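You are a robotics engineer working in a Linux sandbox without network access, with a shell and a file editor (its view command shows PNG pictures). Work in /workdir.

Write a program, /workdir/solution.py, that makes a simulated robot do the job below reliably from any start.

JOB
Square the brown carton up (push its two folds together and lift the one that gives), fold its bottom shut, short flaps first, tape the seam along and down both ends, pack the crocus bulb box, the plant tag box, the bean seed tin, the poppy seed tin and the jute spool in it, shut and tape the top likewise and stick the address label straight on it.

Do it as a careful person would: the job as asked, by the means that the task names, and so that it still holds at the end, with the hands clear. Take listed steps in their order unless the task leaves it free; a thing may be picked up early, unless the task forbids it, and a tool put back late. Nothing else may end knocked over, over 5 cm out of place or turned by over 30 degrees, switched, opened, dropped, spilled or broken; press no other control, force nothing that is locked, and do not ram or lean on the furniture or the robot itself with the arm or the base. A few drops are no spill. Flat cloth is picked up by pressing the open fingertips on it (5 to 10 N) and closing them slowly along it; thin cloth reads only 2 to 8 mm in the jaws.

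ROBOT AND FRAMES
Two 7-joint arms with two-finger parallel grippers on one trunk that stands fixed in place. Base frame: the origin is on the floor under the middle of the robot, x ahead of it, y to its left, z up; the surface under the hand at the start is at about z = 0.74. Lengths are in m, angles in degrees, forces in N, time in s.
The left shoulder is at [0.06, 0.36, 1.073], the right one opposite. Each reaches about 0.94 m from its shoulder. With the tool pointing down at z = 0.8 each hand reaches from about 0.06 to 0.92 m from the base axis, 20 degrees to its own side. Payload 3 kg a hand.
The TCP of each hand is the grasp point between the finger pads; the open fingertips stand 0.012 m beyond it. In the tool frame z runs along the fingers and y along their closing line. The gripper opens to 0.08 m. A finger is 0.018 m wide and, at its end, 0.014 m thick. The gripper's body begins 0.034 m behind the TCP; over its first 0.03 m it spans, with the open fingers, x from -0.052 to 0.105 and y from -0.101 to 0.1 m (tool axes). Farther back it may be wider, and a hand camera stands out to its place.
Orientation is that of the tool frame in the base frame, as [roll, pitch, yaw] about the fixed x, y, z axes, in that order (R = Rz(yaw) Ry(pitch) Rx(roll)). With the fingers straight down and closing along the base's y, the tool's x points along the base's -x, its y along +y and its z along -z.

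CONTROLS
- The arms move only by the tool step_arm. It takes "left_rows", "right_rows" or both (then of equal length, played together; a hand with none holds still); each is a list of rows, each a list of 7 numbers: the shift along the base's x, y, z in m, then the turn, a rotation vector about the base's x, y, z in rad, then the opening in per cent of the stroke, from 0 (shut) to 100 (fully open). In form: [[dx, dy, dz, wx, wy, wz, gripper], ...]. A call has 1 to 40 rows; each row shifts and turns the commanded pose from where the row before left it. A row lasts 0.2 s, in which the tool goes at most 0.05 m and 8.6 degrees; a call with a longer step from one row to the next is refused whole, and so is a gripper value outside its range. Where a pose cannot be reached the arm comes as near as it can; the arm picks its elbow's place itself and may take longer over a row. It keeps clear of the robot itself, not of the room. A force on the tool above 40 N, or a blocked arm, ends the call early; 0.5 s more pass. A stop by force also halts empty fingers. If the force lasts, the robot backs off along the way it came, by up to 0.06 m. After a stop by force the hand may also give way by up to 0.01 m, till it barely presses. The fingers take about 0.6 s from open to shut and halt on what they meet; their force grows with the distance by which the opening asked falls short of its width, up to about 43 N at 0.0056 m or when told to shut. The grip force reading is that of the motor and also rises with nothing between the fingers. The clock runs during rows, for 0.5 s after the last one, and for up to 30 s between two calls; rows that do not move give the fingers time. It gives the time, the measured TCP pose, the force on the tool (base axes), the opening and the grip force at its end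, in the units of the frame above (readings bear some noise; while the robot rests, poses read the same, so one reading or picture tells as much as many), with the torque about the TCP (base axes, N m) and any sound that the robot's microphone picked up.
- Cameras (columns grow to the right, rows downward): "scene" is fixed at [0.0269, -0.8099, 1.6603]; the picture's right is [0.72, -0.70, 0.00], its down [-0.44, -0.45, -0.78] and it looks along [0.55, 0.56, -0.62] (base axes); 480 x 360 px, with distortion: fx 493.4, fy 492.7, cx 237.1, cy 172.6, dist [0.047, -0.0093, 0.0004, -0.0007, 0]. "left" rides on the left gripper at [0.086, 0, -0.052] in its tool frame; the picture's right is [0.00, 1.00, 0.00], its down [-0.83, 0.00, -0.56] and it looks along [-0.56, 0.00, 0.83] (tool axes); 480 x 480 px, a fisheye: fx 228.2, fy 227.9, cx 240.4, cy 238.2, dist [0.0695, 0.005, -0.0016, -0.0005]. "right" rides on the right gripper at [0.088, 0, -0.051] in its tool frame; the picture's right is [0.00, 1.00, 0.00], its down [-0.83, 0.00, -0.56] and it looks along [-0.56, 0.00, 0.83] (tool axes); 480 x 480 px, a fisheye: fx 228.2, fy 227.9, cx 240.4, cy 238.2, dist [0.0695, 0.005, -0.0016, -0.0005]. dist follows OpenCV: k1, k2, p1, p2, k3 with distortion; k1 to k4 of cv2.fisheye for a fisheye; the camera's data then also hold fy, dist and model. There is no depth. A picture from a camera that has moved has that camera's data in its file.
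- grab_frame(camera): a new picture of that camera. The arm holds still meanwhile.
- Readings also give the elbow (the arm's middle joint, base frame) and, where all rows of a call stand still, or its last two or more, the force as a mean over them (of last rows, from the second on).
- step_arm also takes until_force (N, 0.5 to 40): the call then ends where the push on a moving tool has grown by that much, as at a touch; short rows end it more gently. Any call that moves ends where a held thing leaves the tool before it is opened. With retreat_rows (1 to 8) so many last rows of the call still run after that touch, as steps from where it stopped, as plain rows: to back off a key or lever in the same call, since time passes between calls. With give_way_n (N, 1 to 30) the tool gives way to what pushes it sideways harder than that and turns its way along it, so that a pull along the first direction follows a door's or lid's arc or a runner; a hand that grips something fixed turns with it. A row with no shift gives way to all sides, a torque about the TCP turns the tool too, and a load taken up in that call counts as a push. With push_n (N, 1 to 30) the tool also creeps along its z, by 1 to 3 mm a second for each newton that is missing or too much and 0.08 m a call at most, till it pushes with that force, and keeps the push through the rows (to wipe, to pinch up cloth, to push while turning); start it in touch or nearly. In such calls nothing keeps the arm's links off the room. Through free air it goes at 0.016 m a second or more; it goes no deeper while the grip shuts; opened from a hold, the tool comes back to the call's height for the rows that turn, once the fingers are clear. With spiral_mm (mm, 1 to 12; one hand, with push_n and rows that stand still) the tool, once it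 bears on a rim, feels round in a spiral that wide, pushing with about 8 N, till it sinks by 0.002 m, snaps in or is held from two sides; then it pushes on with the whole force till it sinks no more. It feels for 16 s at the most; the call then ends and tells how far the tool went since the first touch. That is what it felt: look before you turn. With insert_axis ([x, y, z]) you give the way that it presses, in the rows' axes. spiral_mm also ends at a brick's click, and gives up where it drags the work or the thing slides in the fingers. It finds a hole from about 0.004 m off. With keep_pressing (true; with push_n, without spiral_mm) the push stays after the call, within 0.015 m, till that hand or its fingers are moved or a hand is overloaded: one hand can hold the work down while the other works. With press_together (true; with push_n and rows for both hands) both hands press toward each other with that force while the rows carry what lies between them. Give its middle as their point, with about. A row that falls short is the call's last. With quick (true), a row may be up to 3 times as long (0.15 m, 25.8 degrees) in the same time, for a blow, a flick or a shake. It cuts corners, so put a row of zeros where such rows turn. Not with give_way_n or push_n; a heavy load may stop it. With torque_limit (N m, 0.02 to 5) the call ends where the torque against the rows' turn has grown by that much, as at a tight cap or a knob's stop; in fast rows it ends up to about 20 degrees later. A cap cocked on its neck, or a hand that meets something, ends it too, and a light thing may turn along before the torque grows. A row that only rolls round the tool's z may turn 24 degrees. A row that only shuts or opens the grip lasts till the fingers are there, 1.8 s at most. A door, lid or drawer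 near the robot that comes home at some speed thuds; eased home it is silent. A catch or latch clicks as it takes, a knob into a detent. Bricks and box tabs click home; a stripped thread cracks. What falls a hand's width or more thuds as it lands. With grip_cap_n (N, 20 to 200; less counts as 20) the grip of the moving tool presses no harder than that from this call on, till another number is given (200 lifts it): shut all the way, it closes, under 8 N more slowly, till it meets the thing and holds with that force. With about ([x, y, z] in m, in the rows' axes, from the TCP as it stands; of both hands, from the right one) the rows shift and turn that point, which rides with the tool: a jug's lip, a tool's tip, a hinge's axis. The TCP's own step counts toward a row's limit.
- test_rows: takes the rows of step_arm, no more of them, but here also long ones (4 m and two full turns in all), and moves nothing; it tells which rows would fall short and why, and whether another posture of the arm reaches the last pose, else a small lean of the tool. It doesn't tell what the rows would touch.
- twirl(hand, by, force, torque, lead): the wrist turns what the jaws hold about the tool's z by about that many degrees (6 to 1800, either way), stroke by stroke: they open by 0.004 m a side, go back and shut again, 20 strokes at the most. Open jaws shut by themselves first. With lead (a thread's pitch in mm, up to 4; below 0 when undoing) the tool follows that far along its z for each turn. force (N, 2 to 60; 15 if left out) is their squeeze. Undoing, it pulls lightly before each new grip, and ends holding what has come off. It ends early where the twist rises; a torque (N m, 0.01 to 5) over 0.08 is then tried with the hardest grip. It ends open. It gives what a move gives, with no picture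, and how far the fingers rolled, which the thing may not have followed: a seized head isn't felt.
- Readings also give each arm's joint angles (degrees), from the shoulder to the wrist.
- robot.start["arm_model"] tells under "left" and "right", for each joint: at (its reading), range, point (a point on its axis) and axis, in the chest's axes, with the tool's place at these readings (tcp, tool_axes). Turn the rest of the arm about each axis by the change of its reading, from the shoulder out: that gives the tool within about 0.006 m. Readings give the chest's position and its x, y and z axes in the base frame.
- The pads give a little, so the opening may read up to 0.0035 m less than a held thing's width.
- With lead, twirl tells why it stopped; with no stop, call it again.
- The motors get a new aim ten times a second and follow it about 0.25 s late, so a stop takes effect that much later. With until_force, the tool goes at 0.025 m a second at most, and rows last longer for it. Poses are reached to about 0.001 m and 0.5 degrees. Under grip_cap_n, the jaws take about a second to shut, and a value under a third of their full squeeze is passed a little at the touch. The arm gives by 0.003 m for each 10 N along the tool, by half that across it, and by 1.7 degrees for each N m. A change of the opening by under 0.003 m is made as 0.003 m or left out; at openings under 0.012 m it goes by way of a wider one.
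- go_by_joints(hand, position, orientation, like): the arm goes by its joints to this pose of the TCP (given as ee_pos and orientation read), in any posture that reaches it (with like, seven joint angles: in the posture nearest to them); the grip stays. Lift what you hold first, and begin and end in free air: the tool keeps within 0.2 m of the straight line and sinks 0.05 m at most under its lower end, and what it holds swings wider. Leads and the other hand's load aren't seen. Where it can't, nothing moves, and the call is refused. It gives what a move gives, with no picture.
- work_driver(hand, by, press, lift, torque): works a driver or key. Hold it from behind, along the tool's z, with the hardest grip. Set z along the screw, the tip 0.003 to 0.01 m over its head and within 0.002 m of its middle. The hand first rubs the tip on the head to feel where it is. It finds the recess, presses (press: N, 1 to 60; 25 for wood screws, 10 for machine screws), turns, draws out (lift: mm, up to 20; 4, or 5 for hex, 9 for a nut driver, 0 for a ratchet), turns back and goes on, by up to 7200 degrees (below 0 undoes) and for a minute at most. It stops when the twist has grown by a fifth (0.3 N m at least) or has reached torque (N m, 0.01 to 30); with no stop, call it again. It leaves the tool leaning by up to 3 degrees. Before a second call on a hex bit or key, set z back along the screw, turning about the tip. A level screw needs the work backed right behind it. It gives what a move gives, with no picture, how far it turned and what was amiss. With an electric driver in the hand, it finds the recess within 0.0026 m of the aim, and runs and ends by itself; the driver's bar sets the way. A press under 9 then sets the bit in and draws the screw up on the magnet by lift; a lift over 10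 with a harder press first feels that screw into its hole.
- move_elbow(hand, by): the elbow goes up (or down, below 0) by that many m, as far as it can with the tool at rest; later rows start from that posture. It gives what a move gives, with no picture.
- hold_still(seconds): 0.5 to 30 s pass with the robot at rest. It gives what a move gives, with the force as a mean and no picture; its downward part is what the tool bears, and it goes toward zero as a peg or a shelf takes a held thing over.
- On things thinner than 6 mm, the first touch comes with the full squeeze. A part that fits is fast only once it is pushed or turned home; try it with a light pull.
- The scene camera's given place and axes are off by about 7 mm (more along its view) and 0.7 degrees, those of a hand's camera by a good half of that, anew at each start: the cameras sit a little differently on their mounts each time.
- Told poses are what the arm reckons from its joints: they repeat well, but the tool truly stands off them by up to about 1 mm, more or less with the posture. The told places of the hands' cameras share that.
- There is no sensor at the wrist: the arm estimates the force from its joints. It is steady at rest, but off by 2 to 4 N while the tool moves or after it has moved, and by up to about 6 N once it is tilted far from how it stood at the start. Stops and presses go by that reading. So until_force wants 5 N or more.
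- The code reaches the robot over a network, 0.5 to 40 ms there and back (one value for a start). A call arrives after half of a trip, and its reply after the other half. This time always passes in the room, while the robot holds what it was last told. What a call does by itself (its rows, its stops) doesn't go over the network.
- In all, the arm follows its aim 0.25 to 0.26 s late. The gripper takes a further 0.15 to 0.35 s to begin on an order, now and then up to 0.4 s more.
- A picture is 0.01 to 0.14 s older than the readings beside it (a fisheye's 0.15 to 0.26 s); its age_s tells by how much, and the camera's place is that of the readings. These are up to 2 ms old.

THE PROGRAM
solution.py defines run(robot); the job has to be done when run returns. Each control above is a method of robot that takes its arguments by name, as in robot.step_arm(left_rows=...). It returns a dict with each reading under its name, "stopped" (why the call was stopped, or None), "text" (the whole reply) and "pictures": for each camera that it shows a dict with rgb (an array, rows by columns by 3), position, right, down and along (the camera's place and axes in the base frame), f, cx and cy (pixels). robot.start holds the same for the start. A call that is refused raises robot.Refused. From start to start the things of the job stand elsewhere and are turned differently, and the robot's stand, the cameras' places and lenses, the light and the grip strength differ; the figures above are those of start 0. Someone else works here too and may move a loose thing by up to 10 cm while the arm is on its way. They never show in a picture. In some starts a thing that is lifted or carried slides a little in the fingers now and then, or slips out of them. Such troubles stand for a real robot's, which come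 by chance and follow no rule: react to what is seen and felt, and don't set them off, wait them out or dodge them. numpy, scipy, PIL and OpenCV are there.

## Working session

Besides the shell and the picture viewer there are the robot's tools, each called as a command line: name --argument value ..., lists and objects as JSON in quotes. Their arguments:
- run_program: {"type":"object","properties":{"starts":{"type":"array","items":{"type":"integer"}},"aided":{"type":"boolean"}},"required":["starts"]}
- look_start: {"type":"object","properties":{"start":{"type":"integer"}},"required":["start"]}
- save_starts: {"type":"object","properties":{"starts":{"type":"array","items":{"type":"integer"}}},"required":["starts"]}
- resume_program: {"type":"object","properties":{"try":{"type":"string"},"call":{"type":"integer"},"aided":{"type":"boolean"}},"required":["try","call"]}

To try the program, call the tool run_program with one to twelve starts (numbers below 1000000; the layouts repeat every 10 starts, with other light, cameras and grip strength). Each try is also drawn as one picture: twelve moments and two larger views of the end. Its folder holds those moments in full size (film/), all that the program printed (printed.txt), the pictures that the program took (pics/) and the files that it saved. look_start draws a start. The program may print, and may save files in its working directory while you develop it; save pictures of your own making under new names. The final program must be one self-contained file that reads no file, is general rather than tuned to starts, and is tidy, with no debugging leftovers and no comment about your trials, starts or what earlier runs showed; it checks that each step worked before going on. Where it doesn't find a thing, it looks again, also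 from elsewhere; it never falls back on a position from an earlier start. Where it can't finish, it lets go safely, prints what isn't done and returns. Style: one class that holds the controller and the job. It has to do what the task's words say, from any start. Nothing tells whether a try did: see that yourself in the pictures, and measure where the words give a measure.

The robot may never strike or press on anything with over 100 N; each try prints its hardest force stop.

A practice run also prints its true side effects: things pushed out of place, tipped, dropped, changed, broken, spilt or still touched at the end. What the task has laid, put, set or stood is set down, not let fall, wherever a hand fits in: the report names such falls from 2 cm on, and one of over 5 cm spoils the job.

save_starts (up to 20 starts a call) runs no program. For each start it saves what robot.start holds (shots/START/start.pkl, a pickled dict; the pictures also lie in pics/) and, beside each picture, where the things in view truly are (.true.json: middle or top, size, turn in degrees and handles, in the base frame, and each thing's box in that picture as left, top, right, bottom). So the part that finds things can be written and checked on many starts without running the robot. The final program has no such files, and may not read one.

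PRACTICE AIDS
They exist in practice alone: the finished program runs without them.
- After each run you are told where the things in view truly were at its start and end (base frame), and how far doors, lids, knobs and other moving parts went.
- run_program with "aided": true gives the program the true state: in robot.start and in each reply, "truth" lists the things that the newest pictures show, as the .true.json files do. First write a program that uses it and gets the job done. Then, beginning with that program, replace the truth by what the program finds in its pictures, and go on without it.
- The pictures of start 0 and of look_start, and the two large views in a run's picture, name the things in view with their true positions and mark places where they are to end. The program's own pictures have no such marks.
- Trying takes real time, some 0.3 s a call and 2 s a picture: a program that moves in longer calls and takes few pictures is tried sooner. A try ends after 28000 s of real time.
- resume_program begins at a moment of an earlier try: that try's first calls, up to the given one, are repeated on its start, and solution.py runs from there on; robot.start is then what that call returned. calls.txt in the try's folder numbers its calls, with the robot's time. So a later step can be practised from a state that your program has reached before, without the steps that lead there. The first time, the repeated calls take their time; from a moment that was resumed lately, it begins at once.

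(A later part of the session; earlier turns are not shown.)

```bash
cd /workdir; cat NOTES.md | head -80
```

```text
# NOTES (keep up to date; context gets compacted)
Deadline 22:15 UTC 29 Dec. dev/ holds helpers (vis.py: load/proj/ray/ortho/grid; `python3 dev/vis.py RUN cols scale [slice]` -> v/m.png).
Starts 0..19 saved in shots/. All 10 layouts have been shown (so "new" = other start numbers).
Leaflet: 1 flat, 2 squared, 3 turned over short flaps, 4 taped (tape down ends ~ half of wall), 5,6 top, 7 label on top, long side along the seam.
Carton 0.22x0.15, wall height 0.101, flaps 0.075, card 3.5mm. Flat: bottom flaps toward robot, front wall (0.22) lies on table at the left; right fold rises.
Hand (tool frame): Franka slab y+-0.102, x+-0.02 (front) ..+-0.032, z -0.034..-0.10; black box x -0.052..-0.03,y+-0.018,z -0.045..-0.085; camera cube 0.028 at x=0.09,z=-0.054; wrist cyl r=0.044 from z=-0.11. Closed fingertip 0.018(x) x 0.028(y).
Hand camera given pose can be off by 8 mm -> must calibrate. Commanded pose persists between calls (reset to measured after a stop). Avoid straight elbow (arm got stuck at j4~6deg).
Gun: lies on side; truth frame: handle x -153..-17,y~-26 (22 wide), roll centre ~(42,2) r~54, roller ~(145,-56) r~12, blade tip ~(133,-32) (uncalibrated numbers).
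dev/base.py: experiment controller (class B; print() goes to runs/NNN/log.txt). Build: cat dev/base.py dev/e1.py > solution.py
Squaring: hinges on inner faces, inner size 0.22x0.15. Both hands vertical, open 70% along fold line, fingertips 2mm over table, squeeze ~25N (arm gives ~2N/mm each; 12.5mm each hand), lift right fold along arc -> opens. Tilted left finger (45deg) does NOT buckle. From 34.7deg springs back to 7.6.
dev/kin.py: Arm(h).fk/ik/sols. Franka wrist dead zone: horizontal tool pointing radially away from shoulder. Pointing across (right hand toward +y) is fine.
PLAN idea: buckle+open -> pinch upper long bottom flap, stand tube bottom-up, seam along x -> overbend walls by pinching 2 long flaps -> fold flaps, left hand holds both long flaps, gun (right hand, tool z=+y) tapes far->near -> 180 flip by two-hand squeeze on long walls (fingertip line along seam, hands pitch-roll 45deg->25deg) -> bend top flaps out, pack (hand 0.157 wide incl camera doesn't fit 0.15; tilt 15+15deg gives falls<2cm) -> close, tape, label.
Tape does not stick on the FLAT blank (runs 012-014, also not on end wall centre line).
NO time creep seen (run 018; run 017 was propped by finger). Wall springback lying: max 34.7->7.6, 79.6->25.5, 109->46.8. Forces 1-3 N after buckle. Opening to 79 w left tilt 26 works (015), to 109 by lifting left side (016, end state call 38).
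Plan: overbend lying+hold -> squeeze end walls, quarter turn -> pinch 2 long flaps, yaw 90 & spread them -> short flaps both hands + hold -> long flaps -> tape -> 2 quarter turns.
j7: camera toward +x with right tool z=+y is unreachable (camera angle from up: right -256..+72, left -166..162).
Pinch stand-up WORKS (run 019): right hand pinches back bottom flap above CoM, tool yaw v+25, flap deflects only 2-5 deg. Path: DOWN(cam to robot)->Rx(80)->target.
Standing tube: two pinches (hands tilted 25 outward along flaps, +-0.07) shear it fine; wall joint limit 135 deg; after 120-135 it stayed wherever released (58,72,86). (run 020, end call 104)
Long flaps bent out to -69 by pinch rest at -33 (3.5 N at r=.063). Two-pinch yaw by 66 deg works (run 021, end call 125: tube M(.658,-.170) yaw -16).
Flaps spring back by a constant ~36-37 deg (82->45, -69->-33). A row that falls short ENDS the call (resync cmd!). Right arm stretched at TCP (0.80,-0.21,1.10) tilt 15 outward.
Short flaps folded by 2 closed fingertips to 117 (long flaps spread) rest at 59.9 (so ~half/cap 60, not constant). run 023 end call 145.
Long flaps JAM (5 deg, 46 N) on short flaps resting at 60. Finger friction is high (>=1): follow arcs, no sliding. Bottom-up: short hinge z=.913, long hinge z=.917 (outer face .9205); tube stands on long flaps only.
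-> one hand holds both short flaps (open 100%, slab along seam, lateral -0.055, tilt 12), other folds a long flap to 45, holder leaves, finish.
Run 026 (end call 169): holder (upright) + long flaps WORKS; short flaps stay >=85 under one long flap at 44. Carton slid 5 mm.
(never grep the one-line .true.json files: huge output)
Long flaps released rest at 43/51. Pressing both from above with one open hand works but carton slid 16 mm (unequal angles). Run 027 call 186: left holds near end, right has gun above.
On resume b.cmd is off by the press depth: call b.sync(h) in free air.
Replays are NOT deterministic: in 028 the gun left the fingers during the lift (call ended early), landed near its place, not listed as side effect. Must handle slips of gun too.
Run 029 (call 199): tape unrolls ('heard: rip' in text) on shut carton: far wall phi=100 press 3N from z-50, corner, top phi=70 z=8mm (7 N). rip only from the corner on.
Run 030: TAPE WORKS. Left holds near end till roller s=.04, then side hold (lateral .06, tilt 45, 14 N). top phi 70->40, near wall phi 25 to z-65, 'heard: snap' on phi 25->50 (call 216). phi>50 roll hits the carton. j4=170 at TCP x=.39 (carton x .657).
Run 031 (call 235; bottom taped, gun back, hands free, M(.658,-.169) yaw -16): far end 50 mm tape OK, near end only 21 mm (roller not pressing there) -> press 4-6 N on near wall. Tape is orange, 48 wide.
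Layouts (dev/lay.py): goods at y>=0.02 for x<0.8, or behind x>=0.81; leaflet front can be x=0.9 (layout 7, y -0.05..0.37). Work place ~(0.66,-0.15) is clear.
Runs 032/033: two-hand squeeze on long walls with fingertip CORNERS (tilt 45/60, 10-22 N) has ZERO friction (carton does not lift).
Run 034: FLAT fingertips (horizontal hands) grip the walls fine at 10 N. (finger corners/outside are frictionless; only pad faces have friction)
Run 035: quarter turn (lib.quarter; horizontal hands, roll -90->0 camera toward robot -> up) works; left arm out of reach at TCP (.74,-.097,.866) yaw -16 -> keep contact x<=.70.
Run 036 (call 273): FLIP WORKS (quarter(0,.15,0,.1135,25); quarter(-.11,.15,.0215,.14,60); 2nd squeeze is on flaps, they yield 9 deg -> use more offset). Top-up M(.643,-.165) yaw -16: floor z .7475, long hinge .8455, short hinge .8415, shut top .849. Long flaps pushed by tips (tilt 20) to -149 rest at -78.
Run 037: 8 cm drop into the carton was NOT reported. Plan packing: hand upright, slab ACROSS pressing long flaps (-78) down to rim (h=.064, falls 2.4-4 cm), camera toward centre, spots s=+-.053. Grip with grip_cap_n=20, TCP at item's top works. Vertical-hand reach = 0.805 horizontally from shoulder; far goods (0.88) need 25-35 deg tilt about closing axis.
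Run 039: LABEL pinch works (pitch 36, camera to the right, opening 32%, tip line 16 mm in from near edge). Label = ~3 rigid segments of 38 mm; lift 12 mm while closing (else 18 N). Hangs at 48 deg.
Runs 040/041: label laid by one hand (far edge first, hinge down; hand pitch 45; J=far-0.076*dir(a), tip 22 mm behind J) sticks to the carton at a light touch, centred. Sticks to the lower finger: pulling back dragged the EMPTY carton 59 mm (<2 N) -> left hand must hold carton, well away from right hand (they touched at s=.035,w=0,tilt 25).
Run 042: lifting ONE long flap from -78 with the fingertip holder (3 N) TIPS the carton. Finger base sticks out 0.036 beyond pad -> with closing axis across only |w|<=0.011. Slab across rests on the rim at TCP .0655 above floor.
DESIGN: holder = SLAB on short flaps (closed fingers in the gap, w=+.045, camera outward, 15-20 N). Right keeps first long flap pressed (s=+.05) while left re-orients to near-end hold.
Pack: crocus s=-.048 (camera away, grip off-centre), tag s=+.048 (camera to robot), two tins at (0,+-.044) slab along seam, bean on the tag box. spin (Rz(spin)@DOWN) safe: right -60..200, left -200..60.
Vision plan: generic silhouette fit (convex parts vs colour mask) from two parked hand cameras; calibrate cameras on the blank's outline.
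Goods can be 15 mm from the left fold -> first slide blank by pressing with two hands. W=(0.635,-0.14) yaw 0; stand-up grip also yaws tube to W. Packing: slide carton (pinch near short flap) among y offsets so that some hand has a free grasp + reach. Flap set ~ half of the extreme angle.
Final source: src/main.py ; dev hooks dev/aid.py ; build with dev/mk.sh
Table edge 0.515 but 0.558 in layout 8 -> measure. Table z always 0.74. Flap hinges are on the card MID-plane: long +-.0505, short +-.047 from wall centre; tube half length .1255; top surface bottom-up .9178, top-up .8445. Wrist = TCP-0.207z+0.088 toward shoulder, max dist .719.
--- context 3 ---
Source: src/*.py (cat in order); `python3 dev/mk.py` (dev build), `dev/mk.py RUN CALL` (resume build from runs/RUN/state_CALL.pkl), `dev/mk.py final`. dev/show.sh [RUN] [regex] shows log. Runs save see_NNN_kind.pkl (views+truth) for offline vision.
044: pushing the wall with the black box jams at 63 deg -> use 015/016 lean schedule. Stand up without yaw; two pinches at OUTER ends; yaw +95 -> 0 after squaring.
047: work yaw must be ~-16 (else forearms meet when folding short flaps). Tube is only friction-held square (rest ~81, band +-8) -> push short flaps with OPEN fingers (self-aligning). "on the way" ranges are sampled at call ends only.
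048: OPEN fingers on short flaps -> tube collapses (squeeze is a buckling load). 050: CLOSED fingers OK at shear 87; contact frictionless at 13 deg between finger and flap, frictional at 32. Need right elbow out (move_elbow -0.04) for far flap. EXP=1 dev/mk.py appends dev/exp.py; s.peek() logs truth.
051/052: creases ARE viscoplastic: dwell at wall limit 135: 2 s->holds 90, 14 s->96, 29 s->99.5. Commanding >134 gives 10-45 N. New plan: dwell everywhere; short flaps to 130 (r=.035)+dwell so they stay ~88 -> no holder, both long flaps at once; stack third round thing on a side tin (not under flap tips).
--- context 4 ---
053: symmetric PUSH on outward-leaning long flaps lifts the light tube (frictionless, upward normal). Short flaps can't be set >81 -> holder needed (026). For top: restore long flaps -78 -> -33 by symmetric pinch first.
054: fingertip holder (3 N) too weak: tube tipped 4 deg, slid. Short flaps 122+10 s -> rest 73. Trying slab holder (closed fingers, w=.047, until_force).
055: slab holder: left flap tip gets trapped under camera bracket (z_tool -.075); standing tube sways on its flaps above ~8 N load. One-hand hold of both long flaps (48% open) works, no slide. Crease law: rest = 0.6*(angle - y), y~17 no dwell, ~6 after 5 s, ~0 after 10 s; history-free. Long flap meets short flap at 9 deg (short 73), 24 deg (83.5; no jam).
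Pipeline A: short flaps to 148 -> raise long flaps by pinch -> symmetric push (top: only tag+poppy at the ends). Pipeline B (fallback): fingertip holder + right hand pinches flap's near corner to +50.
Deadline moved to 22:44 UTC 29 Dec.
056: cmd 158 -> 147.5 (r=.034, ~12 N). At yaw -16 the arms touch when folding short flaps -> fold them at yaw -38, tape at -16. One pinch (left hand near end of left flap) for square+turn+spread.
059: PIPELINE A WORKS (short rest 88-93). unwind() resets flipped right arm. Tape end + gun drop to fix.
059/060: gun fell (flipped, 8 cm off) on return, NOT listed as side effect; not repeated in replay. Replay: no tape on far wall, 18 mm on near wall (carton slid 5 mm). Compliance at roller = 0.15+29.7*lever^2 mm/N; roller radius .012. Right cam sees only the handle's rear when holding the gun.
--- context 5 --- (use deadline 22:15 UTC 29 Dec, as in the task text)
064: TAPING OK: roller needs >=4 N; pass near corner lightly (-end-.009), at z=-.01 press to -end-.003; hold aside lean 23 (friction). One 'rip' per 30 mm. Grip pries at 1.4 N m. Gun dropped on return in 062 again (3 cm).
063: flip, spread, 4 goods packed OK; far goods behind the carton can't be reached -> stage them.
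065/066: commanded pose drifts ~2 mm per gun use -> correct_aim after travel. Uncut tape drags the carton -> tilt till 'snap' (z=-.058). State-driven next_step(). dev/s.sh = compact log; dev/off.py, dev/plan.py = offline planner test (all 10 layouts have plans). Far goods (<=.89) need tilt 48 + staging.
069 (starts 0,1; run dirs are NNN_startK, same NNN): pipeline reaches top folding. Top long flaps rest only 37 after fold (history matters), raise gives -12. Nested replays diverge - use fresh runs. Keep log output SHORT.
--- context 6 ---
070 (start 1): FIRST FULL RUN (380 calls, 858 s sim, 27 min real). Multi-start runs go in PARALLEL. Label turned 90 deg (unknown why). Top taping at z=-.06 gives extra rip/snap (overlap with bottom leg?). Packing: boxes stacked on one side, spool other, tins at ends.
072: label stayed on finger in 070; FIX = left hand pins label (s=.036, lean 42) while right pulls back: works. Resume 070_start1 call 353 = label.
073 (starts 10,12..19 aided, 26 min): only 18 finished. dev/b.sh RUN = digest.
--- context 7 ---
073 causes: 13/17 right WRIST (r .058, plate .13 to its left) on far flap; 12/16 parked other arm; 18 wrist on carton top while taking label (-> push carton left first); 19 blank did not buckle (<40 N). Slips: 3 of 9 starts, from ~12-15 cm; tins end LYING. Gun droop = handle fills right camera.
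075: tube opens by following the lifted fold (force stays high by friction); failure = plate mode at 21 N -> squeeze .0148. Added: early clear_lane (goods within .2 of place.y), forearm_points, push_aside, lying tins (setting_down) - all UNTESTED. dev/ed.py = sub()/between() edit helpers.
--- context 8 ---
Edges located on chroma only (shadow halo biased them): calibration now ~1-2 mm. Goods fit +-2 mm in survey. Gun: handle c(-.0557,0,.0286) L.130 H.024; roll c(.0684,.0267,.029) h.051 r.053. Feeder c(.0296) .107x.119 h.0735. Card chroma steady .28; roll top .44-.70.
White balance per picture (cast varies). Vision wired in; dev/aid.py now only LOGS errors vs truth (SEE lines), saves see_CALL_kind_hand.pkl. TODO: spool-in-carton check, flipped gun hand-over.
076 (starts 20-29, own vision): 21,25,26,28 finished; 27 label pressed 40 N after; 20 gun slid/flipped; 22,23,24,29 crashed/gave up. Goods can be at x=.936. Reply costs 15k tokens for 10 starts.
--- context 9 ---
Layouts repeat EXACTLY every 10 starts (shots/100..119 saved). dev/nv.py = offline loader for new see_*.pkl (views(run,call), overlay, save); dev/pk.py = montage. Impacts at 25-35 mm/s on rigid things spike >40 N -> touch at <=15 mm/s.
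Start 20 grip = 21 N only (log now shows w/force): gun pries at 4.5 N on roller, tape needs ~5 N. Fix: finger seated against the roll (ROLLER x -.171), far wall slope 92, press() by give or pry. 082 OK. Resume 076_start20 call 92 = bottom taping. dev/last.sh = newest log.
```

```bash
cd /workdir; wc -l src/*.py; ls runs/093_start57/pics | wc -l; ls runs/093_start57/film
```

```text
  295 src/a_head.py
  474 src/b_vision.py
  162 src/c_motion.py
   85 src/d_see.py
  891 src/e_job.py
 1907 total
246
00_0s.png
01_49s.png
02_75s.png
03_155s.png
04_201s.png
05_302s.png
06_374s.png
07_545s.png
08_679s.png
09_949s.png
10_1139s.png
11_1319s.png
```

View /workdir/runs/093_start57/film.png

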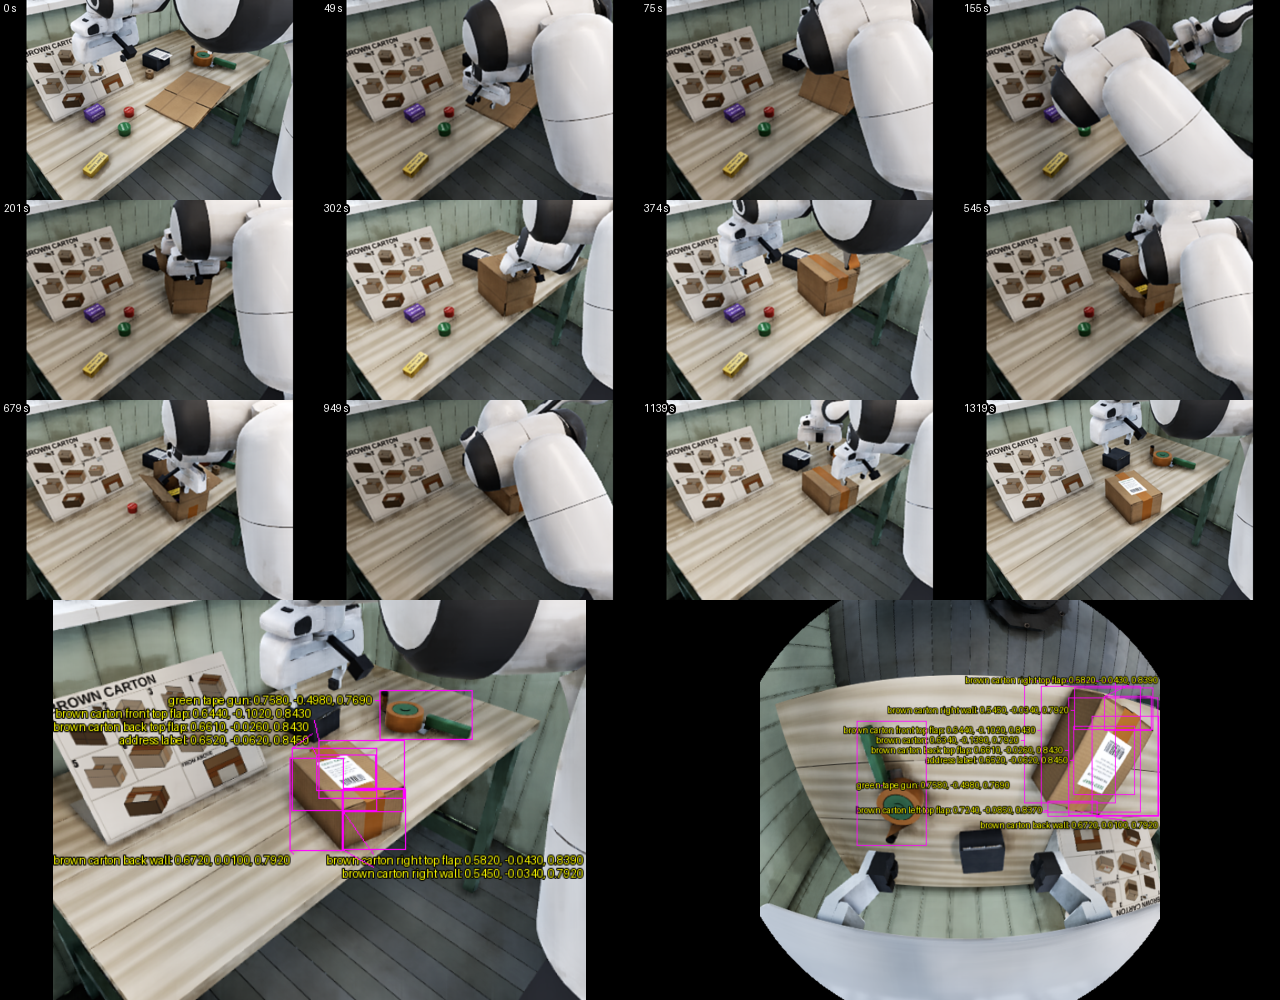

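```bash
cd /workdir; cat src/a_head.py
```

```text
"""Square up, tape, pack and label a carton with two arms.

Lengths are in metres and angles in degrees. A pose is (position, rotation, opening in per cent);
a stop is a dict from hand to pose. The carton's seam points away from the robot while it is
worked on, so its short flaps are called near and far, and its long flaps left and right.
"""
import contextlib
import itertools
import re
from collections import Counter
from types import SimpleNamespace

import cv2
import numpy as np
from scipy.ndimage import binary_erosion, binary_fill_holes
from scipy.optimize import least_squares
from scipy.spatial.transform import Rotation
from scipy.stats import siegelslopes

LEFT, RIGHT = "left", "right"
SIDE = {LEFT: 1, RIGHT: -1}
AHEAD, ACROSS, UP = np.eye(3)
DOWN = np.diag([-1.0, 1.0, -1.0])
CUBE = np.array(list(itertools.product((-0.5, 0.5), repeat=3)))

# The robot.
SHOULDER = {LEFT: np.array([0.06, 0.36, 1.073]), RIGHT: np.array([0.06, -0.36, 1.073])}
WRIST_BACK, WRIST_ASIDE, ARM_REACH = 0.207, 0.088, 0.715
LOOKOUTS = [((0.62, 0.06), (0.62, -0.34)), ((0.76, 0.2), (0.76, -0.25)),
            ((0.6, -0.12), (0.72, -0.55)), ((0.7, 0.38), (0.66, 0.0))]       # for left and right hand
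PLAIN_POSTURE = {LEFT: [10, 10, 4, 105, 0, 70, 14], RIGHT: [-12, 10, 2, 105, 0, 70, -10]}
TIP, HALF_FINGER, STROKE = 0.012, 0.009, 0.08
BODY = 0.034                                    # from the grasp point back to the gripper's body
HAND_BOXES = [((-0.021, -0.1, -0.05), (0.021, 0.1, -BODY)),
              ((-0.03, -0.102, -0.10), (0.03, 0.102, -0.055)),
              ((-0.052, -0.018, -0.085), (-0.03, 0.018, -0.045)),
              ((0.074, -0.016, -0.07), (0.106, 0.016, -0.038)),
              ((-0.055, -0.055, -0.26), (0.055, 0.055, -0.11))]

# The things.
TABLE = 0.74
LONG, WIDE, WALL, FLAP, CARD = 0.22, 0.15, 0.101, 0.075, 0.0035
HALF_TUBE, END = WALL / 2 + FLAP, LONG / 2 + CARD
FLAPS = ("right", "far", "left", "near")
FOLDING_YAW, TAPING_YAW = -39.0, -16.0          # headings at which the arms keep clear of each other
LANE = 0.2                                      # kept free of goods to either side of the carton
LYING, UPRIGHT, ON_END = "lying", "upright", "on end"
GOODS = {"crocus bulb box": (0.070, 0.050, 0.040), "plant tag box": (0.085, 0.036, 0.024),
         "bean seed tin": (0.048, 0.048, 0.031), "poppy seed tin": (0.043, 0.043, 0.028),
         "jute spool": (0.044, 0.044, 0.040)}
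LABEL_LONG, LABEL_WIDE, LABEL_HEIGHT = 0.114, 0.076, 0.075
GUN_GRIP_HEIGHT, HANDLE_WIDE = 0.031, 0.022
GUN_BUTT, GUN_SEAT, GUN_NOSE = -0.093, 0.004, 0.187     # along the gun, from its handle's front end
ROLLER = np.array([-0.171, -0.0325, 0.002])     # the gun's roller, in the frame of the hand on it


def sind(angle):
    return np.sin(np.radians(angle))


def cosd(angle):
    return np.cos(np.radians(angle))


def unit(vector):
    return np.asarray(vector, float) / np.linalg.norm(vector)


def wrap(angle, period=360):
    return (angle + period / 2) % period - period / 2


def steps(first, last, size):
    """Even steps of at most that size from first (left out) to last."""
    return np.linspace(first, last, int(np.ceil(abs(last - first) / size + 1e-9)) + 1)[1:]


def about(axis, angle):
    return Rotation.from_rotvec(np.asarray(axis) * np.radians(angle)).as_matrix()


def altered(thing, **changes):
    return SimpleNamespace(**{**vars(thing), **changes})


def axes(thing):
    """The thing's place on the table, its heading, and the direction to the left of that."""
    along = np.array([cosd(thing.yaw), sind(thing.yaw), 0.0])
    return np.array([thing.x, thing.y, TABLE]), along, np.cross(UP, along)


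def moved(thing, ahead, aside=0.0):
    foot, along, left = axes(thing)
    x, y, _ = foot + along * ahead + left * aside
    return altered(thing, x=x, y=y)


def apart(first, second):
    return np.hypot(first.x - second.x, first.y - second.y)


def blend(first, last, share):
    """The first thing, moved and bent that share of the way to the last."""
    keys = [key for key in ("x", "y", "yaw", "shear", *FLAPS) if key in vars(first)]
    return altered(first, **{key: (1 - share) * getattr(first, key) + share * getattr(last, key)
                             for key in keys})


def pointing(fingers, camera):
    """The rotation of a hand whose fingers point one way and whose camera stands out another."""
    z = unit(fingers)
    x = unit(camera - z * (camera @ z))
    return np.column_stack([x, np.cross(z, x), z])


def leaning(toward, lean, camera):
    """The rotation of a hand that points down and leans toward a level direction."""
    return pointing(-UP * cosd(lean) - toward * sind(lean), camera)


def tips_at(point, turn, opening):
    return point - TIP * turn[:, 2], turn, opening


def tips_on(point, normal, turn, opening):
    """The pose in which an edge of the fingertips touches a face at that point."""
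    return tips_at(point + normal * HALF_FINGER * abs(turn[:, 0] @ normal), turn, opening)


def shifted(stop, by=0.0, opening=None):
    return {hand: (place + by, turn, jaw if opening is None else opening)
            for hand, (place, turn, jaw) in stop.items()}


def drawn_back(stop, by):
    return {hand: (place - turn[:, 2] * by, turn, jaw) for hand, (place, turn, jaw) in stop.items()}


def lean_and_spin(hand, turn):
    """Splits a rotation into a lean from the vertical and a spin within the wrist's range."""
    axis = np.cross(-UP, turn[:, 2])
    lean = axis / max(np.linalg.norm(axis), 1e-9) * np.arccos(np.clip(-turn[2, 2], -1, 1))
    rest = Rotation.from_rotvec(-lean).as_matrix() @ turn @ DOWN
    middle = -50 * SIDE[hand]
    return lean, middle + wrap(np.degrees(np.arctan2(rest[1, 0], rest[0, 0])) - middle)


def wrist(hand, place, turn):
    back = place - WRIST_BACK * turn[:, 2]
    inward = SHOULDER[hand] - back
    return back + WRIST_ASIDE * unit(inward - turn[:, 2] * (inward @ turn[:, 2]))


def in_reach(hand, place, turn):
    return (np.linalg.norm(wrist(hand, place, turn) - SHOULDER[hand]) < ARM_REACH
            and -60 <= lean_and_spin(hand, turn)[1] * -SIDE[hand] <= 220)


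def block(middle, *edges):
    """The corners of a block with these three edges."""
    return middle + CUBE @ np.array(edges)


def drum(middle, axis, radius):
    """Points on the rims of a cylinder; the axis is as long as the cylinder."""
    first = unit(np.cross(axis, axis[[1, 2, 0]] * (1, 2, 3) + 1e-3))
    angles = np.arange(0, 360, 20)[:, None]
    rim = radius * (first * cosd(angles) + np.cross(unit(axis), first) * sind(angles))
    return middle + np.vstack([rim + axis / 2, rim - axis / 2])


def filled(low, high, spacing=0.012):
    """A grid of points that fills a box."""
    lines = [np.linspace(a, b, int((b - a) / spacing) + 2) for a, b in zip(low, high)]
    return np.stack(np.meshgrid(*lines), -1).reshape(-1, 3)


def hinges(carton):
    """For each flap, in the tube's own frame: the middle of its wall, its outward normal, and
    the way along the wall."""
    slant = np.array([cosd(carton.shear), sind(carton.shear), 0.0])
    walls = {"left": (slant * WIDE / 2, ACROSS, AHEAD * LONG),
             "far": (AHEAD * LONG / 2, np.cross(slant, UP), slant * WIDE)}
    walls["right"], walls["near"] = ((-middle, -out, way) for middle, out, way in walls.values())
    return {name: (middle + out * CARD / 2, out, way) for name, (middle, out, way) in walls.items()}


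def hinge_height(name):
    return WALL / 2 - (CARD if name in ("near", "far") else 0.0)


def flap_axes(out, angle, up=UP):
    """The way along a flap from its hinge, and its outer normal; 0 is upright and 90 is shut."""
    return up * cosd(angle) - out * sind(angle), out * cosd(angle) + up * sind(angle)


def carton_middle(carton):
    """The middle of the walls of an upright carton."""
    return axes(carton)[0] + UP * ((WALL + CARD) / 2 if carton.taped else HALF_TUBE)


def carton_top(carton):
    return carton_middle(carton) + UP * (WALL + CARD) / 2


def flap_hinge(carton, name):
    """The middle of an upper flap's hinge on an upright carton, and its wall's outward normal."""
    middle, out, _ = hinges(carton)[name]
    turn = about(UP, carton.yaw)
    return carton_middle(carton) + turn @ middle + UP * hinge_height(name), turn @ out


def carton_parts(carton):
    """The corners of the twelve panels."""
    panels = []
    for name, (middle, out, way) in hinges(carton).items():
        panels.append(block(middle, way, UP * WALL, out * CARD))
        for up, angle in ((UP, getattr(carton, name)), (-UP, 90 * carton.taped)):
            along, normal = flap_axes(out, angle, up)
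            panels.append(block(middle + up * hinge_height(name) + along * (FLAP + 0.001) / 2,
                                way - unit(way) * 2 * CARD, along * (FLAP + 0.001), normal * CARD))
    tipped = {UPRIGHT: np.eye(3), LYING: about(AHEAD, 90), ON_END: about(ACROSS, -90)}
    panels = np.array(panels) @ (about(UP, carton.yaw) @ tipped[carton.stance]).T
    bearing = panels if carton.stance == UPRIGHT else panels[::3]
    return list(panels + axes(carton)[0] - UP * bearing[..., 2].min())


def good_parts(good):
    foot, along, left = axes(good)
    edges = np.array([along, left, UP]) * np.array(good.size)[:, None]
    middle = foot + edges[2] / 2
    if good.axis is None:
        return [block(middle, *edges)]
    return [drum(middle, edges[good.axis], good.size[1] / 2)]


def gun_parts(gun):
    """Handle, tape roll and roller arm of the tape gun, whose place is that of the grip on it."""
    foot, along, left = axes(gun)
    middle, left = foot + UP * (GUN_GRIP_HEIGHT - 0.002), -left if gun.flipped else left
    return [block(middle - along * 0.056, along * 0.13, left * HANDLE_WIDE, UP * 0.024),
            drum(middle + along * 0.068 + left * 0.027, UP * 0.051, 0.053),
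            block(middle + along * 0.155 - left * 0.015, along * 0.07, left * 0.06, UP * 0.056)]


def grown(parts):
    """The parts, each a centimetre larger all round."""
    return [part + 0.014 * np.array([unit(corner - part.mean(0)) for corner in part]) for part in parts]


def feeder_parts(label):
    foot, along, left = axes(label)
    return [block(foot + along * 0.03 + UP * 0.037, along * 0.108, left * 0.12, UP * 0.074),
            block(foot + UP * LABEL_HEIGHT, along * LABEL_LONG, left * LABEL_WIDE, UP * 0.001)]


def relief(parts, margin):
    """A function that counts the points lying under the top of a part or within a margin of it."""
    cell, corner = 0.004, np.array([0.2, -1.0])
    heights = np.full((300, 450), TABLE - 0.0001, np.float32)
    for part in sorted(parts, key=lambda part: part[:, 2].max()):
        outline = np.round((part[:, 1::-1] - corner[::-1]) / cell).astype(np.int32)
        cv2.fillConvexPoly(heights, cv2.convexHull(outline), float(part[:, 2].max() + 0.004))
    size = 2 * round(margin / cell) + 1
    heights = cv2.dilate(heights, cv2.getStructuringElement(cv2.MORPH_ELLIPSE, (size, size)))

    def hits(points):
        index = np.round((points[:, :2] - corner) / cell).astype(int)
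        index = np.clip(index, 0, np.array(heights.shape) - 1)
        return int(np.sum(points[:, 2] < heights[index[:, 0], index[:, 1]]))
    return hits


HAND_POINTS = np.vstack([filled(*box) for box in HAND_BOXES])
BOWL = np.vstack([drum(-UP * 0.058 * cosd(angle), UP * 1e-4, 0.058 * sind(angle))[:18:2]
                  for angle in (10, 35, 60, 90)])


def hand_points(pose):
    place, turn, opening = pose
    gap = opening / 200 * STROKE
    finger = np.vstack([filled((-HALF_FINGER, gap, -0.012), (HALF_FINGER, gap + 0.014, TIP), 0.008),
                        filled((-HALF_FINGER, gap, -BODY), (HALF_FINGER, gap + 0.034, -0.016))])
    return place + np.vstack([HAND_POINTS, finger, finger * (1, -1, 1)]) @ turn.T


def forearm_points(hand, pose):
    """Points under the wrist and the forearm, which bulges to one side."""
    end = wrist(hand, *pose[:2])
    back = unit(SHOULDER[hand] + UP * 0.1 - end)
    aside = unit(np.cross(pose[1][:, 2], back))
    return np.vstack([end + back * far + aside * wide + BOWL
                      for far in (0, 0.05, 0.1, 0.15, 0.2) for wide in (0, 0.035, 0.07)])
```

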